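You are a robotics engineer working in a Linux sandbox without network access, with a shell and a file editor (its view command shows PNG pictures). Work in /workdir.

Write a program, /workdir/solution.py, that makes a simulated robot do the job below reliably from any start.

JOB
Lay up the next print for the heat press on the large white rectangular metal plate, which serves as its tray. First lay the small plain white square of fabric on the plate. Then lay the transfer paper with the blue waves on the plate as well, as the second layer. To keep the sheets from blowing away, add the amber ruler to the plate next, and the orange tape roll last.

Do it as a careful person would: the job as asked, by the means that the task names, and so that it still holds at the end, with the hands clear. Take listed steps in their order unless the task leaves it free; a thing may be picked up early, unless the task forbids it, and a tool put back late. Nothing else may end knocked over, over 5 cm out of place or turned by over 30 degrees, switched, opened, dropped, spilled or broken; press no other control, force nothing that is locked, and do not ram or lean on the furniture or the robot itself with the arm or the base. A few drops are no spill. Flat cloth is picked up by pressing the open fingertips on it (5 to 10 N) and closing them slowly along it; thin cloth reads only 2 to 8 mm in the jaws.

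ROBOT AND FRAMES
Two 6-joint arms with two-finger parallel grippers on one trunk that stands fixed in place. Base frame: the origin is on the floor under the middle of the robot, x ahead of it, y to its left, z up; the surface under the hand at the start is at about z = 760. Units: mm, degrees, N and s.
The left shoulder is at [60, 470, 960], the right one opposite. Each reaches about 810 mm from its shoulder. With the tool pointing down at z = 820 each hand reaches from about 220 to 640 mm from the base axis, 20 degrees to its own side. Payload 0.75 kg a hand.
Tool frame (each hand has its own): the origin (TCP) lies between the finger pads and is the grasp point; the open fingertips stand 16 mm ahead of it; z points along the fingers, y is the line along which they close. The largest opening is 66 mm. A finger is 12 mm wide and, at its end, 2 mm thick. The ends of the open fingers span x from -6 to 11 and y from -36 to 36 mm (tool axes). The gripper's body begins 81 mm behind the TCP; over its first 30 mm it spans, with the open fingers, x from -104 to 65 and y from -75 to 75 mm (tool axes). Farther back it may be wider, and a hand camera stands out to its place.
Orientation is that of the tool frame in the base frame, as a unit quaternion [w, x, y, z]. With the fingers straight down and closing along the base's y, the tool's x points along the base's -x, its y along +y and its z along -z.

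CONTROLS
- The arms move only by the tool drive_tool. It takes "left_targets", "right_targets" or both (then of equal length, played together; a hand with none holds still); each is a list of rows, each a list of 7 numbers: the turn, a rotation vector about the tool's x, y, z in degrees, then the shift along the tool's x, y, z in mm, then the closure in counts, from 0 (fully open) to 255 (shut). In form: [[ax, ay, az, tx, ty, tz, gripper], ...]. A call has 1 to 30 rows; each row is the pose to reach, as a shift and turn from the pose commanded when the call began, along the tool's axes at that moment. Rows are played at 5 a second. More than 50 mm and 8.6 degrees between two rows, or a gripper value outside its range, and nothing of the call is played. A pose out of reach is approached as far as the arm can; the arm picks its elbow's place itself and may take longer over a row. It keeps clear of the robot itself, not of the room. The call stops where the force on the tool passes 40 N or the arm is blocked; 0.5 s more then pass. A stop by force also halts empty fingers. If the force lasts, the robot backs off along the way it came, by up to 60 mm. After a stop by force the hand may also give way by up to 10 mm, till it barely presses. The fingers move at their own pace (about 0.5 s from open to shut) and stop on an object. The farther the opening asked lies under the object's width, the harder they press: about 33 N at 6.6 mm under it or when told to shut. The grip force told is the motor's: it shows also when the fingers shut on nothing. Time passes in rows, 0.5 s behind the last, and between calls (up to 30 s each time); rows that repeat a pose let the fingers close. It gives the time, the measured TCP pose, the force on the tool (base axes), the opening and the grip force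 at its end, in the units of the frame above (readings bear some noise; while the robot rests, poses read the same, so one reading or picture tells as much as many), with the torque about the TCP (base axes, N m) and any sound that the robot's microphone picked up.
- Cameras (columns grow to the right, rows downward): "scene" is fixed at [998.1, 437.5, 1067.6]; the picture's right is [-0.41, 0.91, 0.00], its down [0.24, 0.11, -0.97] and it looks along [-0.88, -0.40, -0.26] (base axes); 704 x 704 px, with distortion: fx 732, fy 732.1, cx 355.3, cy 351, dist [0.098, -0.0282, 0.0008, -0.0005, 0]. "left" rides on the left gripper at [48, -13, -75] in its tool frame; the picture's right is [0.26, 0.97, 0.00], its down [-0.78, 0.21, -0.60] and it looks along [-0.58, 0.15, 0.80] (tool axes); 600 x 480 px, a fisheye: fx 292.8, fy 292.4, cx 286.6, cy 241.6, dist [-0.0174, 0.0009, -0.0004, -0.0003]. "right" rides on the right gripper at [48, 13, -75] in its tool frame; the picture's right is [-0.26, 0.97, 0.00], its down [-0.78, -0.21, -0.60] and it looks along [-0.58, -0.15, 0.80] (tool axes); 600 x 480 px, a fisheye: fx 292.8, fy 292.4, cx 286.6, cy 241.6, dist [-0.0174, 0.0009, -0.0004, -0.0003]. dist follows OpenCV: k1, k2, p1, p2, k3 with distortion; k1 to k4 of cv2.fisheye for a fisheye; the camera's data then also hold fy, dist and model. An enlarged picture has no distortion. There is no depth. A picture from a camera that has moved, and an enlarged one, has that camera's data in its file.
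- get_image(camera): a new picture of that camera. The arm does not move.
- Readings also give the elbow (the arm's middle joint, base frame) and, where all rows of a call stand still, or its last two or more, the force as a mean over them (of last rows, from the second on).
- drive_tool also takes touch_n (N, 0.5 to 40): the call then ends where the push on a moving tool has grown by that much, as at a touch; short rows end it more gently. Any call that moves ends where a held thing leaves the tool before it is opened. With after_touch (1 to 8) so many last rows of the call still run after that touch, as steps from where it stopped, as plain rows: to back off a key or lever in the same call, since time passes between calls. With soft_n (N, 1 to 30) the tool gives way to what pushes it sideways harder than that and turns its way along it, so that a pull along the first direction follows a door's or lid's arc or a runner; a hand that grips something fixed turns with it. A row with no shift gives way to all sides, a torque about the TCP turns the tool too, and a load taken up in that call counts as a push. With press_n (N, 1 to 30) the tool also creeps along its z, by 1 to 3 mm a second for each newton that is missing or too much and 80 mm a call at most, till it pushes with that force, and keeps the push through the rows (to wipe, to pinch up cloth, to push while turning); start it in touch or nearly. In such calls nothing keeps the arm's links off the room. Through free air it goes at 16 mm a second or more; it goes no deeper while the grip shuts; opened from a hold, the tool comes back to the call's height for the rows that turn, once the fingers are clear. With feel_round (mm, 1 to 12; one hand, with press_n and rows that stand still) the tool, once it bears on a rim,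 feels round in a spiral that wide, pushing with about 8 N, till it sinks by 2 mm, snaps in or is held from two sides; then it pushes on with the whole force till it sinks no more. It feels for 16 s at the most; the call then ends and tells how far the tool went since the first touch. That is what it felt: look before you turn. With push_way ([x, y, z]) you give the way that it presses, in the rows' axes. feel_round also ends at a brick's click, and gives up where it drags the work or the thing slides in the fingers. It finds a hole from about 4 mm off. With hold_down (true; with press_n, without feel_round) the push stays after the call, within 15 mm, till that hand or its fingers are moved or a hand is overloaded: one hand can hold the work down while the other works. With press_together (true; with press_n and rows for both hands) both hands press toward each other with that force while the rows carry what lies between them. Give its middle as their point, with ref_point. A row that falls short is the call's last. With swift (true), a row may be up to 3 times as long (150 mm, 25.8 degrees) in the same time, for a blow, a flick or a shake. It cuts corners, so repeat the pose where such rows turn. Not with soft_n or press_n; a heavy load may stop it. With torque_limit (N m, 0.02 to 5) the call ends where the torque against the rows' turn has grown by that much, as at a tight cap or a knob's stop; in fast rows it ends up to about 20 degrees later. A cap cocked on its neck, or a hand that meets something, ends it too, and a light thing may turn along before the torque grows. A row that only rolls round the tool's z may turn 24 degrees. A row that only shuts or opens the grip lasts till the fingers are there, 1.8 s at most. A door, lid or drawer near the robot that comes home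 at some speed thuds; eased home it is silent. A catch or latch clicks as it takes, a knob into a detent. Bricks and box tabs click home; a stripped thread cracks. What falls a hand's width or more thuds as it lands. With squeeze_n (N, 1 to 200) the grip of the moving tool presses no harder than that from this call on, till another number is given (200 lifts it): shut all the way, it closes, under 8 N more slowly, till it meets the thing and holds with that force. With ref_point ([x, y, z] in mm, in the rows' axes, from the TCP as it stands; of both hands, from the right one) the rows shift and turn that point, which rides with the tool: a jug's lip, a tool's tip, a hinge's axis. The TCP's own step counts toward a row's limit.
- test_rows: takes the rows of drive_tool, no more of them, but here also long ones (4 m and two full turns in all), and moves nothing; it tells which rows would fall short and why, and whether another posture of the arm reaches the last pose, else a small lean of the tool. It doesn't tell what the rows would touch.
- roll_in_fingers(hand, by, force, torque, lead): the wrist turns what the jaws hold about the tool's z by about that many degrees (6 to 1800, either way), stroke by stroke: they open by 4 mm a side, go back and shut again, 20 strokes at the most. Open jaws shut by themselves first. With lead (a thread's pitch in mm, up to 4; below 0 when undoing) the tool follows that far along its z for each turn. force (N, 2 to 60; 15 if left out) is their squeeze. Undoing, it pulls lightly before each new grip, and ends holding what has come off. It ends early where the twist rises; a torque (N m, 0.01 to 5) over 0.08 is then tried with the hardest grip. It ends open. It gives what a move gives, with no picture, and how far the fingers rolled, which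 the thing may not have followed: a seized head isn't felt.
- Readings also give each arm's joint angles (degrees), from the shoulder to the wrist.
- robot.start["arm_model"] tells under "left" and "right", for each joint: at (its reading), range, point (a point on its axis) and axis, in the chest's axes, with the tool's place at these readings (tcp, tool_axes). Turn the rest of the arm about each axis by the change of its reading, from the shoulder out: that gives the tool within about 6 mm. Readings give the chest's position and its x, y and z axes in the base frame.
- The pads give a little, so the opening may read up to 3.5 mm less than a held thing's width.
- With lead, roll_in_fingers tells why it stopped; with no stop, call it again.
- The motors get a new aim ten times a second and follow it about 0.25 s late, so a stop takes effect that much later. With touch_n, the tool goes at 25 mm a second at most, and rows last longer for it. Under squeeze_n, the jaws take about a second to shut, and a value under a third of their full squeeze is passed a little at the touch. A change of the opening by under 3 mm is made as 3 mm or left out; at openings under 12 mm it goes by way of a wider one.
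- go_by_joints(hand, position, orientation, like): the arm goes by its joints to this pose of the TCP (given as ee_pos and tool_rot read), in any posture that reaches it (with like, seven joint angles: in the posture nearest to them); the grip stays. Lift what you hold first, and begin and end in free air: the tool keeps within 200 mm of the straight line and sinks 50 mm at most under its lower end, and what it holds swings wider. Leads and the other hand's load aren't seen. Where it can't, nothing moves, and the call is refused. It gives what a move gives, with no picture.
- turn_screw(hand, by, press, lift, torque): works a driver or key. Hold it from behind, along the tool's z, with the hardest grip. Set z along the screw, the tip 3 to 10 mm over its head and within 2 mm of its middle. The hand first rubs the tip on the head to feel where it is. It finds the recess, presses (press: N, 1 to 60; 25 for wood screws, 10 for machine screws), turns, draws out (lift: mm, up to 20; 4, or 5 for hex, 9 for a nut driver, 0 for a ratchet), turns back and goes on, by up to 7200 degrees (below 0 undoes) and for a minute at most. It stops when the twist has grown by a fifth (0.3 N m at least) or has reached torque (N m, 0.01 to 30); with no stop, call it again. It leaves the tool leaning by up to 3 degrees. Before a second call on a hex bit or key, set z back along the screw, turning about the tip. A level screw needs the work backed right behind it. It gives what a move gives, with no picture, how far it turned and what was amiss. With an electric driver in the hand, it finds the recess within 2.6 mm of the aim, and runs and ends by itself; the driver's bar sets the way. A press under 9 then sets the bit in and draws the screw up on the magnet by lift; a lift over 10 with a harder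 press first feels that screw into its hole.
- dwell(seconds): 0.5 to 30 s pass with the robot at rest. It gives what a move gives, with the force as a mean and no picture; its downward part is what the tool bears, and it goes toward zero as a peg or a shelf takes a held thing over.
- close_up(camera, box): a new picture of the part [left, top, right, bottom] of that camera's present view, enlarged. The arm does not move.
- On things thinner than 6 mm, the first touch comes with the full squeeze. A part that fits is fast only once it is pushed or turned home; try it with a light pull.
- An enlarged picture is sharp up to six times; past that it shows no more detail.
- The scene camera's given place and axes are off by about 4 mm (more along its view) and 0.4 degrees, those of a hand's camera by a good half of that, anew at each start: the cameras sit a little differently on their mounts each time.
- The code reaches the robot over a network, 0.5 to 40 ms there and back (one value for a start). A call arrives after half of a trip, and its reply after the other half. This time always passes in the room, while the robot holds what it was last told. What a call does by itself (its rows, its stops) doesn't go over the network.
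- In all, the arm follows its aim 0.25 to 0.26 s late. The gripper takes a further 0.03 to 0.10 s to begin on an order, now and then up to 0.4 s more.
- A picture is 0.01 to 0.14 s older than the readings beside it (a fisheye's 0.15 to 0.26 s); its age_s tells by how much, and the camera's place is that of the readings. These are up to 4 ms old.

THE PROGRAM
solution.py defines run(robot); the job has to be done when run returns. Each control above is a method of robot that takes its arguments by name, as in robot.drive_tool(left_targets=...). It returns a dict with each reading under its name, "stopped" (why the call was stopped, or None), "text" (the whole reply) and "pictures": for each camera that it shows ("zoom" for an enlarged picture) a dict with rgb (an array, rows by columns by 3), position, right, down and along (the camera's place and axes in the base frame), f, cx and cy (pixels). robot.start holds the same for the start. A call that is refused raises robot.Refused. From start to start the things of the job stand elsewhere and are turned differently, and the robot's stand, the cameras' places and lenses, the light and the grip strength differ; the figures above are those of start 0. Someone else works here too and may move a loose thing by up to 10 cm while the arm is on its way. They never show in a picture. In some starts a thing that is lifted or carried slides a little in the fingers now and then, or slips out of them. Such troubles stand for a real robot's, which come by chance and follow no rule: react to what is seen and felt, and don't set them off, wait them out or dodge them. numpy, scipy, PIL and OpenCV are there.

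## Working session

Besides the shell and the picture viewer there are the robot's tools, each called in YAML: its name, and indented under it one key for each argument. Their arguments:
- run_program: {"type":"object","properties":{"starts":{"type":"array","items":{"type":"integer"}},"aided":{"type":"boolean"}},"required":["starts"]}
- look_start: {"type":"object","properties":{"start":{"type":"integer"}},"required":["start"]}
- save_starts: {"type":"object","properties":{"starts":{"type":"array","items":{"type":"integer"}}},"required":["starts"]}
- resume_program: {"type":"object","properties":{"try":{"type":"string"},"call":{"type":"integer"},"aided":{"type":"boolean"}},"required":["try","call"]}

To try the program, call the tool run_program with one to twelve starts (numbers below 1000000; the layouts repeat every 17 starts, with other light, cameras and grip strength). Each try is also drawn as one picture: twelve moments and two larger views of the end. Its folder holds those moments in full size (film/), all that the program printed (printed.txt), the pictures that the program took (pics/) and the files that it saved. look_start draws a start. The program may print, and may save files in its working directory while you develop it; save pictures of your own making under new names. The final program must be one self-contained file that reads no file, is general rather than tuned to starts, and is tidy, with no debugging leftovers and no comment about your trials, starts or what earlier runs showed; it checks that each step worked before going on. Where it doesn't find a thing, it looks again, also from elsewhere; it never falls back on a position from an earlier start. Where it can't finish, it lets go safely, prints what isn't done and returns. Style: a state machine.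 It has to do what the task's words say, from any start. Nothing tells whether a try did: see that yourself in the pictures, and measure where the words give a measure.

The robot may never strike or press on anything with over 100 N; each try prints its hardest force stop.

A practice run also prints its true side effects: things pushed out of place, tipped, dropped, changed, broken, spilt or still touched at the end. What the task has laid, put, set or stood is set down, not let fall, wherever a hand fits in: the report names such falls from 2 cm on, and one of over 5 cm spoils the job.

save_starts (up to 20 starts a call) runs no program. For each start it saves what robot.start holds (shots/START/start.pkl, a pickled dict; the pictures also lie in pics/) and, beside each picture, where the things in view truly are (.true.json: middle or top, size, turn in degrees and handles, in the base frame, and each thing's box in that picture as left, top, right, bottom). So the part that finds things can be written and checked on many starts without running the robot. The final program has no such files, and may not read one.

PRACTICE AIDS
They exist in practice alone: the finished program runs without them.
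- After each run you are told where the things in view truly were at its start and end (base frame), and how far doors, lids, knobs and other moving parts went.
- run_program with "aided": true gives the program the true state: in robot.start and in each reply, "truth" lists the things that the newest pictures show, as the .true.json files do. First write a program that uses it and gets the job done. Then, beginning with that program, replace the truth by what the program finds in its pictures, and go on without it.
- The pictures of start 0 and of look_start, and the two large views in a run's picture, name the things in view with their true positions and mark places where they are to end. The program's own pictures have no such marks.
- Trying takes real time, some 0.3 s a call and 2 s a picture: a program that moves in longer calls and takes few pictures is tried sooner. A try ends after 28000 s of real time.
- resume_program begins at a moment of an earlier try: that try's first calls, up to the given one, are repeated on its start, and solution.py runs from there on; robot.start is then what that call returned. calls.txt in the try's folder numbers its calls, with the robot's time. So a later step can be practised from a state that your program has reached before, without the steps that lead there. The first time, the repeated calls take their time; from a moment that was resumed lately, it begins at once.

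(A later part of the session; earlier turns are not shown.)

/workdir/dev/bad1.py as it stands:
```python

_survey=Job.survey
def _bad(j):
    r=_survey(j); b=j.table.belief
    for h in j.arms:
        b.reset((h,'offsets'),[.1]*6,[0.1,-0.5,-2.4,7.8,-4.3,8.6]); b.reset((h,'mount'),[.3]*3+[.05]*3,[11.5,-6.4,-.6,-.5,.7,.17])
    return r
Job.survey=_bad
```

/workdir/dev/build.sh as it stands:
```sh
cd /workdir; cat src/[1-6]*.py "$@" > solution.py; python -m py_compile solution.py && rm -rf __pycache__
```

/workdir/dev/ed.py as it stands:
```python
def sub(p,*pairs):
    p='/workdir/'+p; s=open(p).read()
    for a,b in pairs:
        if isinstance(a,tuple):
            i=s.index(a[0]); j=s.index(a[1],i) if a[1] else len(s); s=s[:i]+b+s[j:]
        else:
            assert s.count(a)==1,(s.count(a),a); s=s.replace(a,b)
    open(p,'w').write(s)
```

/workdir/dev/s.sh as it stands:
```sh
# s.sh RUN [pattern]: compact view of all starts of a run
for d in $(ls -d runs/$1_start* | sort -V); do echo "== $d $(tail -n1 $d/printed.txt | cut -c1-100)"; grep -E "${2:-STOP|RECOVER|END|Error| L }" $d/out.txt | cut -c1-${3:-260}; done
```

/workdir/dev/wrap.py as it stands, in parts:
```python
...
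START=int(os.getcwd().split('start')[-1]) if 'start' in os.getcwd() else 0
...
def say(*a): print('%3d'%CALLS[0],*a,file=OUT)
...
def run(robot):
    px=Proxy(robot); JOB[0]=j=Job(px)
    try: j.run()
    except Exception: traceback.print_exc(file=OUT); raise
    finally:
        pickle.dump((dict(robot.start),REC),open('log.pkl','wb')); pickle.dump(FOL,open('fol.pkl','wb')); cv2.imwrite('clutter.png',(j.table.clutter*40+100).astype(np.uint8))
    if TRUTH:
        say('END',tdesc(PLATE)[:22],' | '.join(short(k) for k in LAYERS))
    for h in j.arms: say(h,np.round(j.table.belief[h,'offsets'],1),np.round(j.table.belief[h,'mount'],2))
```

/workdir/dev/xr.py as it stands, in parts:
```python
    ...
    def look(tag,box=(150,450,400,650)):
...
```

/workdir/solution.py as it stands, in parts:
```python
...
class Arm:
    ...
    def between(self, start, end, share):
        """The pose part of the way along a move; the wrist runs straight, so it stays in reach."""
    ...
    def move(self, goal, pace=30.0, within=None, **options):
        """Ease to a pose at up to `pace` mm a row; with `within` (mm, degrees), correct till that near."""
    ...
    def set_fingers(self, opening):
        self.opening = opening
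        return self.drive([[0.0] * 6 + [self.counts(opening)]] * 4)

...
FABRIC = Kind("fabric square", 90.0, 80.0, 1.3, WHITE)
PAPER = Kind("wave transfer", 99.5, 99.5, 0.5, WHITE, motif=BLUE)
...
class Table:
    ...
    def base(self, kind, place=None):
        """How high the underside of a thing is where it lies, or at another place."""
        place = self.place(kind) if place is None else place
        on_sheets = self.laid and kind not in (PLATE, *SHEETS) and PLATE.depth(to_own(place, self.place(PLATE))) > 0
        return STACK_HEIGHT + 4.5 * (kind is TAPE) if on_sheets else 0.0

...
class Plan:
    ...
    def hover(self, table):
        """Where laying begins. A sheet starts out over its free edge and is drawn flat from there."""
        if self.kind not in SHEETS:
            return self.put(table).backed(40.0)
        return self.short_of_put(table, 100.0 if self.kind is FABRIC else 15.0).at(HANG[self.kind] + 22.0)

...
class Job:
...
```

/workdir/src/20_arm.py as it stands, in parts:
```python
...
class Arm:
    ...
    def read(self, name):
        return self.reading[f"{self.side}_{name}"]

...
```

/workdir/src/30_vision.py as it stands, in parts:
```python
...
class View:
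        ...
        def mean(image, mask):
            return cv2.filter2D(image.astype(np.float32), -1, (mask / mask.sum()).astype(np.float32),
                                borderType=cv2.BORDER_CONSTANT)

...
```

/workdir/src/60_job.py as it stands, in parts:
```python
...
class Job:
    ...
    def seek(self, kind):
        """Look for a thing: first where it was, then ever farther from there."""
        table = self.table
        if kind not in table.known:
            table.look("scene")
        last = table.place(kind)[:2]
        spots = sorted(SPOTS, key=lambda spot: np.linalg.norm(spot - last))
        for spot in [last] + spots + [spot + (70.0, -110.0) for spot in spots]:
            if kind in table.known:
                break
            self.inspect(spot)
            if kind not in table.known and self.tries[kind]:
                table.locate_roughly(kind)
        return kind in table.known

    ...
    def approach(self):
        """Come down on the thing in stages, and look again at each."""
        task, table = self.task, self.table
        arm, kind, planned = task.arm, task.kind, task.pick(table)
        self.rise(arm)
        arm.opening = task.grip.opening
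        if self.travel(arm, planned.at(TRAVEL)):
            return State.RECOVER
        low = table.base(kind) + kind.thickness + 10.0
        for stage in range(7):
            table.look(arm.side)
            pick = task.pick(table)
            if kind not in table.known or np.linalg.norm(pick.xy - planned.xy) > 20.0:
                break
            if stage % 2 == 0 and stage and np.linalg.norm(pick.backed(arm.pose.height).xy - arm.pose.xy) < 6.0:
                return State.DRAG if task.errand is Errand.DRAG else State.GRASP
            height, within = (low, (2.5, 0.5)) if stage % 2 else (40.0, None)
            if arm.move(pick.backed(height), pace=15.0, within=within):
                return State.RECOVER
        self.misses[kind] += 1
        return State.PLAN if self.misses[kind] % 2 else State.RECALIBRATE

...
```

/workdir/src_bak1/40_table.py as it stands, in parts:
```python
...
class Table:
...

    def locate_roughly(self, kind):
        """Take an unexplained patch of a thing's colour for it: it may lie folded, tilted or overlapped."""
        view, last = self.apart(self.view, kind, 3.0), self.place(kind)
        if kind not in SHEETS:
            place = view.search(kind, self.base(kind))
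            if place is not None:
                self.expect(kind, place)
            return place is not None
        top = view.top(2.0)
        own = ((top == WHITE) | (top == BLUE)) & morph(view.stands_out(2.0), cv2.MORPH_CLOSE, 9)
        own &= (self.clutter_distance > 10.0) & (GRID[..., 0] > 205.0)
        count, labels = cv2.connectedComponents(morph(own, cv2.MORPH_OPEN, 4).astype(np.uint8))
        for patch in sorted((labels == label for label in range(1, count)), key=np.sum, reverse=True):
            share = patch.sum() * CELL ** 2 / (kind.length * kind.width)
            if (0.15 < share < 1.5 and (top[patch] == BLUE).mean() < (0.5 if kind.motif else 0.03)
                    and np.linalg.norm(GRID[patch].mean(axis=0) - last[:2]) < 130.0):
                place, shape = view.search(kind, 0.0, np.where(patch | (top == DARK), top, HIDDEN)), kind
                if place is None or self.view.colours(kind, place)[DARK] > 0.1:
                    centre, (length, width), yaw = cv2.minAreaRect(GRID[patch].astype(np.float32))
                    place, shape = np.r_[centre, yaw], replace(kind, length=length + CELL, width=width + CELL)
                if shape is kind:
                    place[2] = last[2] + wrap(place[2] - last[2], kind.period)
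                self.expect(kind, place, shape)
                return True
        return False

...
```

```bash
cd /workdir && sed -n '/^ 4[0-9] /p;/^ 50 /p' runs/032_start403/out.txt | cut -c1-150 | tail -9; python - <<'E'
import glob,re
n=0
for f in sorted(glob.glob('runs/*/out.txt')):
    r=int(f[5:8])
    if r<15 or r==32: continue
    L=open(f).read().split('\n')
    for i,l in enumerate(L):
        if 'STOP' in l and 'force' in l:
            nx=next((x for x in L[i:] if 'move' in x or 'press' in x),''); print(f[5:17],l[:3],nx[:110])
        if '-> APPROACH' in l:
            looks=[]
            for x in L[i+1:]:
                if '->' in x: end=x; break
                if ' look ' in x: looks.append(x.split('|')[0][13:].strip())
            n+=1
            k={'fabric':'fab','wave':'wav','ruler':'rul','tape':'tap'}[l.split()[5]]
            if 'PLAN' not in end and not any(k in x for x in looks[:2]): print('  BLIND',f[5:17],l[:45],looks)
print(n)
E
```

```text
 45 CHECK -> PLAN 
 45 PLAN -> APPROACH LAY wave transfer left grip [-42.0, 0.0] y270 o44 lean 20/30 berth [0.0, 0.0, 90.0] tw -35/68 st 557/559 cost 5.4
 46    move r (330.0 -400.0 h220.0 y15.0 l5.0 r0.00) err 0.9 1.1 h1.7 y0.3 r0.62 w65.5
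 47    move l (333.5 -86.2 h95.0 y264.7 l20.0 r0.60) err -6.9 3.6 h-11.7 y-0.2 r-0.99 w43.9
 48    look l  | unk ['oth'] (326.6 -82.6 h83.3 y-95.5 l18.8 r-0.39)
 48       L wav at 370 -90 y-95 onplate -127 -120 y-18 open 1.00 top 0 cz [0, 0, 0, 0]
 49    move l (334.9 -71.7 h40.0 y264.7 l20.0 r0.60) err -2.0 -1.3 h-1.8 y-0.2 r-0.22 w43.9
 50    look l  | unk ['oth'] (332.9 -73.0 h38.2 y-95.5 l20.0 r0.38)
 50       L wav at 370 -90 y-95 onplate -127 -120 y-18 open 1.00 top 0 cz [0, 0, 0, 0]
  BLIND 017_start170  51 PLAN -> APPROACH LAY wave transfer right  ['pla[-3, 1] oth[-6, 1] rul[-2, 1] tap[-4, 3]', 'pla[-3, 2] oth[-6, 1] rul[-2, 1] tap[-5, 4]', 'pla[-3, 2] oth[-5, 2] rul[-2, 1] tap[-5, 4]']
  BLIND 017_start173  91 PLAN -> APPROACH LAY wave transfer left g ['', '', '']
  BLIND 017_start173 110 PLAN -> APPROACH LAY wave transfer left g ['', '', '']
  BLIND 017_start176 112 PLAN -> APPROACH LAY wave transfer left g ['pla[2, 2] oth[-3, 5] rul[1, 4]', 'pla[2, 2] oth[-3, 5] rul[1, 5]', 'pla[2, 2] oth[-3, 5] rul[2, 5]']
  BLIND 017_start178  58 PLAN -> APPROACH LAY wave transfer right  ['', '', '']
  BLIND 017_start179  55 PLAN -> APPROACH LAY wave transfer left g ['', '', '']
411
```

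```bash
cd /workdir && python - <<'E'
import sys
sys.path.insert(0,'dev')
from ed import sub
sub('src/60_job.py',
 ("""        low = table.base(kind) + kind.thickness + 10.0
        for stage in range(7):
            table.look(arm.side)
            pick = task.pick(table)
            if kind not in table.known or np.linalg.norm(pick.xy - planned.xy) > 20.0:
                break
""","""        low = table.base(kind) + kind.thickness + 10.0
        # A folded or tilted thing matches no outline, so after a recalibration its rough place has to do.
        sure = self.misses[kind] >= 2
        for stage in range(7):
            sure = kind in table.look(arm.side) or sure
            pick = task.pick(table)
            if kind not in table.known or np.linalg.norm(pick.xy - planned.xy) > 20.0 or (stage and not sure):
                break
"""))
E
sh dev/build.sh dev/wrap.py dev/bad1.py
```

```text
(no output)
```

run_program:
  starts: [403]
  aided: true

```text
start 403: the program ran to its end; ended at 279 s after 141 calls; force stops 0; side effects: none; picture: runs/033_start403/film.png
truly, at the start (base frame, mm): blank fabric patch middle [490.0, -90.0, 761.0], its own corners [[447.0, -48.0, 761.0], [453.0, -138.0, 761.0], [533.0, -132.0, 761.0], [527.0, -42.0, 761.0]], 100% lying open; blank photo plate middle [467.0, 55.0, 761.0], turned -77.0 degrees; wave transfer middle [370.0, -90.0, 760.0], its own corners [[325.0, -36.0, 760.0], [316.0, -136.0, 760.0], [415.0, -144.0, 760.0], [424.0, -45.0, 760.0]], 100% lying open; amber ruler middle [618.0, 220.0, 761.0], turned -90.0 degrees; heat tape roll middle [476.0, 234.0, 766.0], turned -7.0 degrees; lint roller middle [721.0, 110.0, 786.0], turned -86.0 degrees; sticky roll middle [724.0, 56.0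, 786.0], turned to 0.0 degrees (shut 0.0, open 360.0); flower transfer middle [620.0, 470.0, 760.0], its own corners [[565.0, 514.0, 760.0], [576.0, 415.0, 760.0], [675.0, 425.0, 760.0], [665.0, 525.0, 760.0]], 100% lying open
truly, at the end (base frame, mm): blank fabric patch middle [470.0, 48.0, 762.0], its own corners [[504.0, 97.0, 762.0], [418.0, 78.0, 762.0], [434.0, 0.0, 763.0], [522.0, 19.0, 762.0]], 100% lying open; blank photo plate middle [467.0, 55.0, 761.0], turned -77.0 degrees; wave transfer middle [463.0, 61.0, 764.0], its own corners [[432.0, 0.0, 764.0], [522.0, 26.0, 762.0], [496.0, 122.0, 762.0], [401.0, 93.0, 762.0]], 100% lying open; amber ruler middle [459.0, 75.0, 764.0], turned 13.0 degrees; heat tape roll middle [469.0, 46.0, 774.0], turned -54.0 degrees; flower transfer middle [620.0, 470.0, 760.0], its own corners [[565.0, 514.0, 760.0], [576.0, 415.0, 760.0], [675.0, 425.0, 760.0], [665.0, 525.0, 760.0]], 100% lying open
truly, parts that move: sticky roll turns from 0 (shut) to 360 (open) degrees: 0 at the start, 0 to 0 on the way, 0 at the end
The print is laid up.
```

```bash
cd /workdir && cat > dev/drop.py <<'E'

_carry=Job.carry; DROPPED=[]
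def _drop(j):
    arm=j.task.arm; k=j.task.kind
    if k is (FABRIC if START%2 else PAPER) and not DROPPED:
        DROPPED.append(1); arm.move(arm.between(arm.pose,j.task.hover(j.table),[0.25,0.55,0.85][START%3]),pace=25.0); arm.set_fingers(25.0); arm.set_fingers(0.0); say('DROPPED',k.name)
    return _carry(j)
Job.carry=_drop
E
sed -i "s/^START=.*/START=0/" dev/wrap.py; sed -i "s/    px=Proxy(robot); JOB/    global START; START=int(abs(robot.start['left_ee_pos'][0]*10+robot.start['right_ee_pos'][1]*10))\n    px=Proxy(robot); JOB/" dev/wrap.py; sh dev/build.sh dev/wrap.py dev/drop.py; tail -22 solution.py | head -12
```

```text
        v.MOST_SURPRISE=1e9; u=_fit(v,kind,place,cov,base); del v.MOST_SURPRISE
        if u.quality>0.7 and u.support>0.2: say('      GATE' if chi>=View.MOST_SURPRISE else '      gate',v.name[0],kind.name[:3],'held' if v.arm and v.arm.load is kind else 'fresh' if cov[6,6]>200 else 'track','chi %.0f q %.2f s %.2f'%(chi,u.quality,u.support),'h%.0f'%v.arm.pose.height if v.arm else '',STATE[0])
    return m
View.fit=_gfit
def run(robot):
    global START; START=int(abs(robot.start['left_ee_pos'][0]*10+robot.start['right_ee_pos'][1]*10))
    px=Proxy(robot); JOB[0]=j=Job(px)
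    try: j.run()
    except Exception: traceback.print_exc(file=OUT); raise
    finally:
        pickle.dump((dict(robot.start),REC),open('log.pkl','wb')); pickle.dump(FOL,open('fol.pkl','wb')); cv2.imwrite('clutter.png',(j.table.clutter*40+100).astype(np.uint8))
    if TRUTH:
```

run_program:
  starts: [405,406,409,410,412,413]
  aided: true

```text
start 405: the program ran to its end; ended at 263 s after 134 calls; force stops 0; side effects: none; picture: runs/034_start405/film.png
truly, at the start (base frame, mm): blank fabric patch middle [440.0, -140.0, 761.0], its own corners [[397.0, -98.0, 761.0], [403.0, -188.0, 761.0], [483.0, -182.0, 761.0], [477.0, -92.0, 761.0]], 100% lying open; blank photo plate middle [474.0, 0.0, 761.0], turned -90.0 degrees; wave transfer middle [320.0, -140.0, 760.0], its own corners [[275.0, -86.0, 760.0], [266.0, -186.0, 760.0], [365.0, -194.0, 760.0], [374.0, -95.0, 760.0]], 100% lying open; amber ruler middle [544.0, 170.0, 761.0], turned -90.0 degrees; heat tape roll middle [440.0, 186.0, 766.0], turned -70.0 degrees; lint roller middle [647.0, 60.0, 786.0], turned -86.0 degrees; sticky roll middle [650.0, 6.0, 786.0], turned to 0.0 degrees (shut 0.0, open 360.0)
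truly, at the end (base frame, mm): blank fabric patch middle [474.0, 7.0, 762.0], its own corners [[528.0, 32.0, 762.0], [443.0, 58.0, 762.0], [419.0, -17.0, 762.0], [504.0, -44.0, 762.0]], 100% lying open; blank photo plate middle [474.0, 0.0, 761.0], turned -90.0 degrees; wave transfer middle [471.0, 6.0, 764.0], its own corners [[519.0, 57.0, 763.0], [419.0, 52.0, 763.0], [428.0, -44.0, 762.0], [519.0, -40.0, 761.0]], 100% lying open; amber ruler middle [472.0, 24.0, 765.0], turned 0.0 degrees; heat tape roll middle [475.0, -10.0, 776.0], turned -109.0 degrees; flower transfer middle [570.0, 420.0, 760.0], its own corners [[515.0, 464.0, 760.0], [526.0, 365.0, 760.0], [625.0, 375.0, 760.0], [615.0, 475.0, 760.0]], 100% lying open
truly, parts that move: sticky roll turns from 0 (shut) to 360 (open) degrees: 0 at the start, 0 to 0 on the way, 0 at the end
The print is laid up.

start 406: the program ran to its end; ended at 292 s after 156 calls; force stops 0; side effects: none; picture: runs/034_start406/film.png
truly, at the start (base frame, mm): blank fabric patch middle [440.0, -140.0, 761.0], its own corners [[397.0, -98.0, 761.0], [403.0, -188.0, 761.0], [483.0, -182.0, 761.0], [477.0, -92.0, 761.0]], 100% lying open; blank photo plate middle [320.0, 19.0, 761.0], turned 162.0 degrees; wave transfer middle [320.0, -140.0, 760.0], its own corners [[275.0, -86.0, 760.0], [266.0, -186.0, 760.0], [365.0, -194.0, 760.0], [374.0, -95.0, 760.0]], 100% lying open; amber ruler middle [447.0, 232.0, 761.0], turned -178.0 degrees; heat tape roll middle [250.0, 270.0, 766.0], turned -6.0 degrees; lint roller middle [523.0, 112.0, 786.0], turned -86.0 degrees; sticky roll middle [526.0, 58.0, 786.0], turned to 0.0 degrees (shut 0.0, open 360.0); flower transfer middle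 [570.0, 420.0, 760.0], its own corners [[515.0, 464.0, 760.0], [526.0, 365.0, 760.0], [625.0, 375.0, 760.0], [615.0, 475.0, 760.0]], 100% lying open
truly, at the end (base frame, mm): blank fabric patch middle [317.0, 21.0, 762.0], its own corners [[260.0, 3.0, 762.0], [341.0, -34.0, 762.0], [374.0, 39.0, 762.0], [292.0, 75.0, 762.0]], 100% lying open; blank photo plate middle [320.0, 19.0, 761.0], turned 162.0 degrees; wave transfer middle [303.0, 1.0, 765.0], its own corners [[252.0, -47.0, 761.0], [350.0, -47.0, 772.0], [357.0, 44.0, 766.0], [257.0, 53.0, 761.0]], 100% lying open; amber ruler middle [294.0, 27.0, 766.0], turned 70.0 degrees; heat tape roll middle [328.0, 17.0, 774.0], turned 1.0 degrees; flower transfer middle [570.0, 420.0, 760.0], its own corners [[515.0, 464.0, 760.0], [526.0, 365.0, 760.0], [625.0, 375.0, 760.0], [615.0, 475.0, 760.0]], 100% lying open; lint roller middle [523.0, 112.0, 786.0], turned -86.0 degrees
truly, parts that move: sticky roll turns from 0 (shut) to 360 (open) degrees: 0 at the start, 0 to 0 on the way, 0 at the end
The print is laid up.

start 409: the program ran to its end; ended at 291 s after 150 calls; force stops 0; side effects: none; picture: runs/034_start409/film.png
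truly, at the start (base frame, mm): blank fabric patch middle [490.0, -40.0, 761.0], its own corners [[447.0, 2.0, 761.0], [453.0, -88.0, 761.0], [533.0, -82.0, 761.0], [527.0, 8.0, 761.0]], 100% lying open; blank photo plate middle [401.0, 129.0, 761.0], turned 114.0 degrees; wave transfer middle [370.0, -40.0, 760.0], its own corners [[325.0, 14.0, 760.0], [316.0, -85.0, 760.0], [415.0, -94.0, 760.0], [424.0, 5.0, 760.0]], 100% lying open; amber ruler middle [435.0, 509.0, 761.0], turned -166.0 degrees; heat tape roll middle [356.0, 376.0, 766.0], turned -86.0 degrees; lint roller middle [573.0, 322.0, 786.0], turned -86.0 degrees; sticky roll middle [576.0, 268.0, 786.0], turned to 0.0 degrees (shut 0.0, open 360.0); flower transfer middle [620.0, 520.0, 760.0], its own corners [[565.0, 564.0, 760.0], [576.0, 465.0, 760.0], [675.0, 476.0, 760.0], [664.0, 575.0, 760.0]], 100% lying open
truly, at the end (base frame, mm): blank fabric patch middle [403.0, 123.0, 762.0], its own corners [[380.0, 68.0, 762.0], [460.0, 105.0, 762.0], [427.0, 177.0, 762.0], [346.0, 140.0, 762.0]], 100% lying open; blank photo plate middle [401.0, 129.0, 761.0], turned 114.0 degrees; wave transfer middle [396.0, 130.0, 764.0], its own corners [[380.0, 65.0, 761.0], [461.0, 108.0, 762.0], [416.0, 197.0, 762.0], [329.0, 147.0, 762.0]], 100% lying open; amber ruler middle [394.0, 152.0, 765.0], turned -151.0 degrees; heat tape roll middle [407.0, 120.0, 773.0], turned -121.0 degrees; lint roller middle [573.0, 322.0, 786.0], turned -86.0 degrees; flower transfer middle [620.0, 520.0, 760.0], its own corners [[565.0, 564.0, 760.0], [576.0, 465.0, 760.0], [675.0, 476.0, 760.0], [664.0, 575.0, 760.0]], 100% lying open; sticky roll middle [576.0, 268.0, 786.0], turned to 0.0 degrees (shut 0.0, open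 360.0)
truly, parts that move: sticky roll turns from 0 (shut) to 360 (open) degrees: 0 at the start, 0 to 0 on the way, 0 at the end
The print is laid up.

start 410: the program ran to its end; ended at 208 s after 103 calls; force stops 0; side effects: none; picture: runs/034_start410/film.png
truly, at the start (base frame, mm): blank fabric patch middle [490.0, -90.0, 761.0], its own corners [[447.0, -48.0, 761.0], [453.0, -138.0, 761.0], [533.0, -132.0, 761.0], [527.0, -42.0, 761.0]], 100% lying open; blank photo plate middle [512.0, 50.0, 761.0], turned -90.0 degrees; wave transfer middle [370.0, -90.0, 760.0], its own corners [[325.0, -36.0, 760.0], [316.0, -136.0, 760.0], [415.0, -144.0, 760.0], [424.0, -45.0, 760.0]], 100% lying open; amber ruler middle [582.0, 220.0, 761.0], turned -90.0 degrees; heat tape roll middle [489.0, 180.0, 766.0], turned 37.0 degrees; lint roller middle [685.0, 110.0, 786.0], turned -86.0 degrees; sticky roll middle [688.0, 56.0, 786.0], turned to 0.0 degrees (shut 0.0, open 360.0); flower transfer middle [620.0, 470.0, 760.0], its own corners [[565.0, 514.0, 760.0], [576.0, 415.0, 760.0], [675.0, 425.0, 760.0], [665.0, 525.0, 760.0]], 100% lying open
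truly, at the end (base frame, mm): blank fabric patch middle [511.0, 53.0, 762.0], its own corners [[541.0, 105.0, 762.0], [457.0, 77.0, 766.0], [481.0, 2.0, 763.0], [566.0, 29.0, 762.0]], 100% lying open; blank photo plate middle [512.0, 50.0, 761.0], turned -90.0 degrees; wave transfer middle [443.0, -70.0, 765.0], its own corners [[382.0, -47.0, 769.0], [414.0, -131.0, 769.0], [507.0, -98.0, 761.0], [468.0, -6.0, 762.0]], 97% lying open; amber ruler middle [582.0, 220.0, 761.0], turned -90.0 degrees; heat tape roll middle [489.0, 180.0, 766.0], turned 37.0 degrees; flower transfer middle [620.0, 470.0, 760.0], its own corners [[565.0, 514.0, 760.0], [576.0, 415.0, 760.0], [675.0, 425.0, 760.0], [665.0, 525.0, 760.0]], 100% lying open
truly, parts that move: sticky roll turns from 0 (shut) to 360 (open) degrees: 0 at the start, 0 to 0 on the way, 0 at the end
Not done: wave transfer, ruler, tape roll

start 412: the program ran to its end; ended at 302 s after 157 calls; force stops 0; side effects: none; picture: runs/034_start412/film.png
truly, at the start (base frame, mm): blank fabric patch middle [440.0, -140.0, 761.0], its own corners [[397.0, -98.0, 761.0], [403.0, -188.0, 761.0], [483.0, -182.0, 761.0], [477.0, -92.0, 761.0]], 100% lying open; blank photo plate middle [339.0, 19.0, 761.0], turned 122.0 degrees; wave transfer middle [320.0, -140.0, 760.0], its own corners [[275.0, -86.0, 760.0], [266.0, -185.0, 760.0], [365.0, -194.0, 760.0], [374.0, -95.0, 760.0]], 100% lying open; amber ruler middle [416.0, 234.0, 761.0], turned -151.0 degrees; heat tape roll middle [255.0, 268.0, 766.0], turned 37.0 degrees; lint roller middle [523.0, 106.0, 786.0], turned -86.0 degrees; sticky roll middle [526.0, 52.0, 786.0], turned to 0.0 degrees (shut 0.0, open 360.0);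 flower transfer middle [570.0, 420.0, 760.0], its own corners [[515.0, 464.0, 760.0], [526.0, 365.0, 760.0], [625.0, 376.0, 760.0], [614.0, 475.0, 760.0]], 100% lying open
truly, at the end (base frame, mm): blank fabric patch middle [339.0, 25.0, 762.0], its own corners [[283.0, 46.0, 762.0], [325.0, -33.0, 762.0], [395.0, 4.0, 762.0], [353.0, 83.0, 762.0]], 100% lying open; blank photo plate middle [339.0, 19.0, 761.0], turned 121.0 degrees; wave transfer middle [340.0, 12.0, 765.0], its own corners [[353.0, 80.0, 763.0], [272.0, 21.0, 761.0], [337.0, -49.0, 764.0], [402.0, -5.0, 761.0]], 95% lying open; amber ruler middle [325.0, 39.0, 765.0], turned -149.0 degrees; heat tape roll middle [350.0, 10.0, 775.0], turned 7.0 degrees; flower transfer middle [570.0, 420.0, 760.0], its own corners [[515.0, 464.0, 760.0], [526.0, 365.0, 760.0], [625.0, 376.0, 760.0], [614.0, 475.0, 760.0]], 100% lying open; lint roller middle [523.0, 106.0, 786.0], turned -86.0 degrees
truly, parts that move: sticky roll turns from 0 (shut) to 360 (open) degrees: 0 at the start, 0 to 0 on the way, 0 at the end
The print is laid up.

start 413: the program ran to its end; ended at 289 s after 152 calls; force stops 0; side effects: none; picture: runs/034_start413/film.png
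truly, at the start (base frame, mm): blank fabric patch middle [490.0, -40.0, 761.0], its own corners [[447.0, 2.0, 761.0], [453.0, -88.0, 761.0], [533.0, -82.0, 761.0], [527.0, 8.0, 761.0]], 100% lying open; blank photo plate middle [389.0, 114.0, 761.0], turned 83.0 degrees; wave transfer middle [370.0, -40.0, 760.0], its own corners [[325.0, 14.0, 760.0], [316.0, -85.0, 760.0], [415.0, -94.0, 760.0], [424.0, 5.0, 760.0]], 100% lying open; amber ruler middle [440.0, 492.0, 761.0], turned -42.0 degrees; heat tape roll middle [395.0, 283.0, 766.0], turned -12.0 degrees; lint roller middle [573.0, 247.0, 786.0], turned -86.0 degrees; sticky roll middle [576.0, 193.0, 786.0], turned to 0.0 degrees (shut 0.0, open 360.0); flower transfer middle [620.0, 520.0, 760.0], its own corners [[565.0, 564.0, 760.0], [576.0, 465.0, 760.0], [675.0, 476.0, 760.0], [664.0, 575.0, 760.0]], 100% lying open
truly, at the end (base frame, mm): blank fabric patch middle [376.0, 115.0, 762.0], its own corners [[352.0, 60.0, 762.0], [433.0, 97.0, 762.0], [400.0, 169.0, 762.0], [319.0, 132.0, 766.0]], 100% lying open; blank photo plate middle [389.0, 114.0, 761.0], turned 83.0 degrees; wave transfer middle [398.0, 118.0, 765.0], its own corners [[345.0, 73.0, 772.0], [442.0, 64.0, 769.0], [451.0, 163.0, 761.0], [352.0, 169.0, 762.0]], 100% lying open; amber ruler middle [394.0, 139.0, 767.0], turned -9.0 degrees; heat tape roll middle [390.0, 100.0, 775.0], turned -75.0 degrees; flower transfer middle [620.0, 520.0, 760.0], its own corners [[565.0, 564.0, 760.0], [576.0, 465.0, 760.0], [675.0, 476.0, 760.0], [664.0, 575.0, 760.0]], 100% lying open; lint roller middle [573.0, 247.0, 786.0], turned -86.0 degrees; sticky roll middle [576.0, 193.0, 786.0], turned to 0.0 degrees (shut 0.0, open 360.0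)
truly, parts that move: sticky roll turns from 0 (shut) to 360 (open) degrees: 0 at the start, 0 to 0 on the way, 0 at the end
The print is laid up.
```

```bash
cd /workdir && sh dev/s.sh 034 'DROPPED| T |RECALIB|STOP' 170; sed -n '/DROPPED/,$p' runs/034_start410/out.txt | grep -v move | cut -c1-150 | head -24
```

```text
== runs/034_start405 The print is laid up.
 23 DROPPED fabric square
 29       T fab -36 -94 y-39 open 1.00 top 4 cz [2, 2, 1, 4] => sound 0 known True [-35.0, -94.0, -130.0] 90x80
 55       T fab -0 6 y-19 open 1.00 top 6 cz [2, 5, 2, 5] => sound 1 
 82       T fab 0 7 y-17 open 1.00 top 4 cz [2, 4, 2, 4] | wav -2 4 y2 open 0.95 top 16 cz [9, 4, 10, 5] => sound 2 
108       T fab 0 7 y-17 open 1.00 top 4 cz [2, 2, 2, 4] | wav -2 4 y2 open 0.94 top 20 cz [3, 3, 19, 10] | rul -1 25 y0 z [3, 6] tilt 0 => sound 3 
133       T wav -3 6 y3 open 1.00 top 14 cz [3, 3, 2, 1] | rul -2 24 y0 z [3, 7] tilt 2 | tap 1 -10 y-19 z [5, 26] tilt 5 => sound 4 
== runs/034_start406 The print is laid up.
 44       T fab -6 -4 y4 open 1.00 top 4 cz [2, 2, 2, 3] => sound 1 
 61 DROPPED wave transfer
 66       T fab -6 -4 y4 open 1.00 top 4 cz [2, 2, 2, 3] | wav 17 50 y13 open 0.98 top 20 cz [13, 4, 12, 1] => sound 1 known True [-25.0, -55.0, -68.0] 99x99
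 75 APPROACH -> RECALIBRATE 
 79 RECALIBRATE -> PLAN 
105       T fab -1 -5 y-5 open 1.00 top 4 cz [2, 2, 2, 3] | wav 21 -13 y19 open 0.94 top 25 cz [1, 25, 14, 2] => sound 2 
130       T fab -1 -3 y-6 open 1.00 top 4 cz [2, 2, 2, 2] | wav 22 -11 y16 open 0.97 top 19 cz [1, 18, 19, 1] | rul -1 -28 y-1 z [1, 14] tilt 9 => sound 3 
155       T wav 22 -10 y15 open 1.00 top 14 cz [1, 12, 6, 1] | rul 0 -27 y-2 z [1, 11] tilt 3 | tap -1 8 y19 z [5, 23] tilt 3 => sound 4 
== runs/034_start409 The print is laid up.
 25 DROPPED fabric square
 33       T fab -19 74 y-33 open 1.00 top 5 cz [2, 1, 1, 3] => sound 0 known True [19.0, -76.0, -124.0] 90x80
 42 APPROACH -> RECALIBRATE 
 46 RECALIBRATE -> PLAN 
 75       T fab 0 4 y-1 open 1.00 top 7 cz [4, 2, 2, 3] => sound 1 
105       T fab 2 6 y0 open 1.00 top 5 cz [3, 2, 2, 3] | wav 5 -2 y2 open 0.98 top 23 cz [17, 5, 7, 3] => sound 2 
121    STOP stopped in row 4 (left hand): the held thing left the tool; the commanded pose is now the measured one
126       T fab 2 6 y0 open 1.00 top 5 cz [3, 2, 2, 2] | wav 6 -5 y1 open 0.96 top 26 cz [23, 8, 2, 2] | rul -2 -26 y4 z [3, 6] tilt 1 => sound 3 
149       T wav 4 -2 y5 open 1.00 top 15 cz [1, 2, 2, 2] | rul -3 -24 y5 z [3, 7] tilt 2 | tap -2 11 y35 z [5, 21] tilt 2 => sound 4 
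== runs/034_start410 Not done: wave transfer, ruler, tape roll
 34       T fab -1 3 y18 open 1.00 top 6 cz [2, 6, 3, 2] => sound 1 
 54 DROPPED wave transfer
 59       T fab -1 3 y18 open 1.00 top 6 cz [2, 6, 3, 2] | wav -69 -120 y22 open 0.97 top 18 cz [9, 9, 1, 2] => sound 1 known False [-2.0, 17.0, -270.0] 99x99
== runs/034_start412 The print is laid up.
 35       T fab -2 -7 y1 open 1.00 top 6 cz [3, 2, 2, 2] => sound 1 
 54 DROPPED wave transfer
 59       T fab -2 -7 y1 open 1.00 top 6 cz [3, 2, 2, 2] | wav 71 57 y39 open 0.97 top 20 cz [6, 1, 17, 10] => sound 1 known True [-71.0, -57.0, -52.0] 99x99
 68 APPROACH -> RECALIBRATE 
 72 RECALIBRATE -> PLAN 
100       T fab -3 -6 y-3 open 1.00 top 5 cz [3, 2, 2, 2] | wav 4 5 y1 open 0.86 top 31 cz [31, 4, 30, 9] => sound 2 
130       T fab -3 -5 y-3 open 1.00 top 3 cz [2, 2, 2, 3] | wav 4 -1 y3 open 0.84 top 40 cz [4, 2, 40, 31] | rul 3 -25 y1 z [2, 10] tilt 6 => sound 3 
156       T wav 2 7 y4 open 0.95 top 18 cz [3, 1, 4, 1] | rul 2 -24 y0 z [3, 8] tilt 4 | tap -5 13 y-24 z [5, 26] tilt 4 => sound 4 
== runs/034_start413 The print is laid up.
 36       T fab -2 7 y25 open 1.00 top 6 cz [2, 4, 3, 6] => sound 1 
 55 DROPPED wave transfer
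 60       T fab -2 7 y25 open 1.00 top 6 cz [2, 4, 3, 6] | wav -0 64 y-15 open 0.97 top 24 cz [24, 16, 0, 4] => sound 1 known True [-3.0, -64.0, -8.0] 99x99
 69 APPROACH -> RECALIBRATE 
 73 RECALIBRATE -> PLAN 
100       T fab 14 3 y32 open 1.00 top 6 cz [2, 2, 3, 6] | wav -0 -4 y-2 open 0.90 top 26 cz [25, 16, 10, 1] => sound 2 
128       T fab 16 3 y32 open 1.00 top 6 cz [2, 2, 2, 6] | wav -3 -8 y3 open 0.91 top 29 cz [23, 28, 1, 1] | rul 2 -24 y-2 z [1, 16] tilt 9 => sound 3 
151       T wav -8 -4 y3 open 1.00 top 15 cz [12, 9, 1, 2] | rul -2 -25 y-2 z [1, 14] tilt 4 | tap -3 14 y22 z [5, 25] tilt 3 => sound 4 
 54 DROPPED wave transfer
 55 CARRY -> RECOVER 
 56    fingers [30.0] {} (516.6 39.1 h71.0 y-0.6 l34.7 r0.03) w 30.0 ff 0.1 F [0.6, -2.1, 4.5]
 56 RECOVER -> CHECK 
 59    look l pla[7, -3] oth[10, -5] rul[8, -4] tap[8, -3] | unk ['wav'] (478.2 69.9 h172.8 y-29.8 l16.1 r-0.03)
 59       T fab -1 3 y18 open 1.00 top 6 cz [2, 6, 3, 2] | wav -69 -120 y22 open 0.97 top 18 cz [9, 9, 1, 2] => sound 1 known False [-2.0, 17.0, -270.
 59 CHECK -> PLAN 
 60    look s pla[7, -3] | unk ['wav'] 
 62    look l pla[7, -3] oth[10, -4] rul[8, -4] tap[8, -3] | unk ['wav'] (462.0 94.5 h212.2 y-29.3 l16.1 r-0.04)
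 62       L wav at 443 -70 y-68 onplate -69 -120 y22 open 0.97 top 18 cz [9, 9, 1, 2]
 64    look l pla[6, -3] oth[10, -4] rul[8, -4] tap[8, -3] | unk ['wav'] (460.8 120.2 h211.9 y-28.0 l12.1 r-0.30)
 64       L wav at 443 -70 y-68 onplate -69 -120 y22 open 0.97 top 18 cz [9, 9, 1, 2]
 66    look l pla[6, -3] oth[8, -3] rul[7, -3] tap[7, -3] | unk ['wav'] (322.9 99.2 h212.3 y-38.2 l0.2 r0.17)
 66       L wav at 443 -70 y-68 onplate -69 -120 y22 open 0.97 top 18 cz [9, 9, 1, 2]
 69    look r pla[6, -3] tap[7, -2] | unk ['wav'] (474.9 -165.1 h205.2 y25.1 l6.9 r-0.35)
 69       L wav at 443 -70 y-68 onplate -69 -120 y22 open 0.97 top 18 cz [9, 9, 1, 2]
 72    look l pla[6, -4] oth[9, -3] rul[8, -3] tap[7, -3] | unk ['wav'] (504.9 331.5 h206.6 y-12.1 l-0.5 r0.33)
 72       L wav at 443 -70 y-68 onplate -69 -120 y22 open 0.97 top 18 cz [9, 9, 1, 2]
 75    look r pla[6, -4] rul[8, -4] | unk ['wav'] (323.4 -147.1 h207.5 y35.5 l-0.2 r-0.41)
 75       L wav at 443 -70 y-68 onplate -69 -120 y22 open 0.97 top 18 cz [9, 9, 1, 2]
 78    look l rul[7, -3] tap[7, -3] | unk ['wav'] (323.9 330.0 h207.3 y-19.9 l-0.4 r0.39)
 78       L wav at 443 -70 y-68 onplate -69 -120 y22 open 0.97 top 18 cz [9, 9, 1, 2]
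 80    look l oth[9, -3] rul[8, -4] | unk ['wav'] (505.1 540.6 h210.1 y6.0 l-0.1 r-0.35)
 80       L wav at 443 -70 y-68 onplate -69 -120 y22 open 0.97 top 18 cz [9, 9, 1, 2]
```

```bash
cd /workdir && python - <<'E'
import sys
sys.path.insert(0,'dev')
from ed import sub
sub('src/40_table.py',
 ("    def locate_roughly(self, kind):","    def locate_roughly(self, kind, within=130.0):"),
 ("GRID[patch].mean(axis=0) - last[:2]) < 130.0","GRID[patch].mean(axis=0) - last[:2]) < within"))
sub('src/60_job.py',
 ("        for spot in [last] + spots + [spot + (70.0, -110.0) for spot in spots]:","        for count, spot in enumerate([last] + spots + [spot + (70.0, -110.0) for spot in spots]):"),
 ("""self.tries[kind]:
                table.locate_roughly(kind)""","""self.tries[kind]:
                table.locate_roughly(kind, 130.0 + 30.0 * count)"""))
E
sh dev/build.sh dev/wrap.py dev/drop.py
```

```text
(no output)
```

run_program:
  starts: [410]
  aided: true

```text
start 410: the program ran to its end; ended at 307 s after 158 calls; force stops 0; side effects: none; picture: runs/035_start410/film.png
truly, at the start (base frame, mm): blank fabric patch middle [490.0, -90.0, 761.0], its own corners [[447.0, -48.0, 761.0], [453.0, -138.0, 761.0], [533.0, -132.0, 761.0], [527.0, -42.0, 761.0]], 100% lying open; blank photo plate middle [512.0, 50.0, 761.0], turned -90.0 degrees; wave transfer middle [370.0, -90.0, 760.0], its own corners [[325.0, -36.0, 760.0], [316.0, -136.0, 760.0], [415.0, -144.0, 760.0], [424.0, -45.0, 760.0]], 100% lying open; amber ruler middle [582.0, 220.0, 761.0], turned -90.0 degrees; heat tape roll middle [489.0, 180.0, 766.0], turned 37.0 degrees; lint roller middle [685.0, 110.0, 786.0], turned -86.0 degrees; sticky roll middle [688.0,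 56.0, 786.0], turned to 0.0 degrees (shut 0.0, open 360.0); flower transfer middle [620.0, 470.0, 760.0], its own corners [[565.0, 514.0, 760.0], [576.0, 415.0, 760.0], [675.0, 425.0, 760.0], [665.0, 525.0, 760.0]], 100% lying open
truly, at the end (base frame, mm): blank fabric patch middle [517.0, 48.0, 762.0], its own corners [[547.0, 100.0, 762.0], [462.0, 72.0, 762.0], [486.0, -4.0, 762.0], [572.0, 24.0, 762.0]], 100% lying open; blank photo plate middle [512.0, 50.0, 761.0], turned -90.0 degrees; wave transfer middle [512.0, 51.0, 764.0], its own corners [[468.0, 2.0, 761.0], [558.0, 2.0, 761.0], [562.0, 100.0, 763.0], [462.0, 99.0, 762.0]], 100% lying open; amber ruler middle [509.0, 73.0, 765.0], turned 0.0 degrees; heat tape roll middle [511.0, 40.0, 776.0], turned -4.0 degrees; flower transfer middle [620.0, 470.0, 760.0], its own corners [[565.0, 514.0, 760.0], [576.0, 415.0, 760.0], [675.0, 425.0, 760.0], [665.0, 525.0, 760.0]], 100% lying open
truly, parts that move: sticky roll turns from 0 (shut) to 360 (open) degrees: 0 at the start, 0 to 0 on the way, 0 at the end
The print is laid up.
```

```bash
cd /workdir && sh dev/build.sh && awk 'length>120' solution.py | wc -l; grep -c "truth\|pickle\|open(" solution.py; md5sum solution.py; cp solution.py dev/final_candidate.py
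```

```text
0
0
1c4c1e3ed2ad84ed5c8ff529bb593815  solution.py
```

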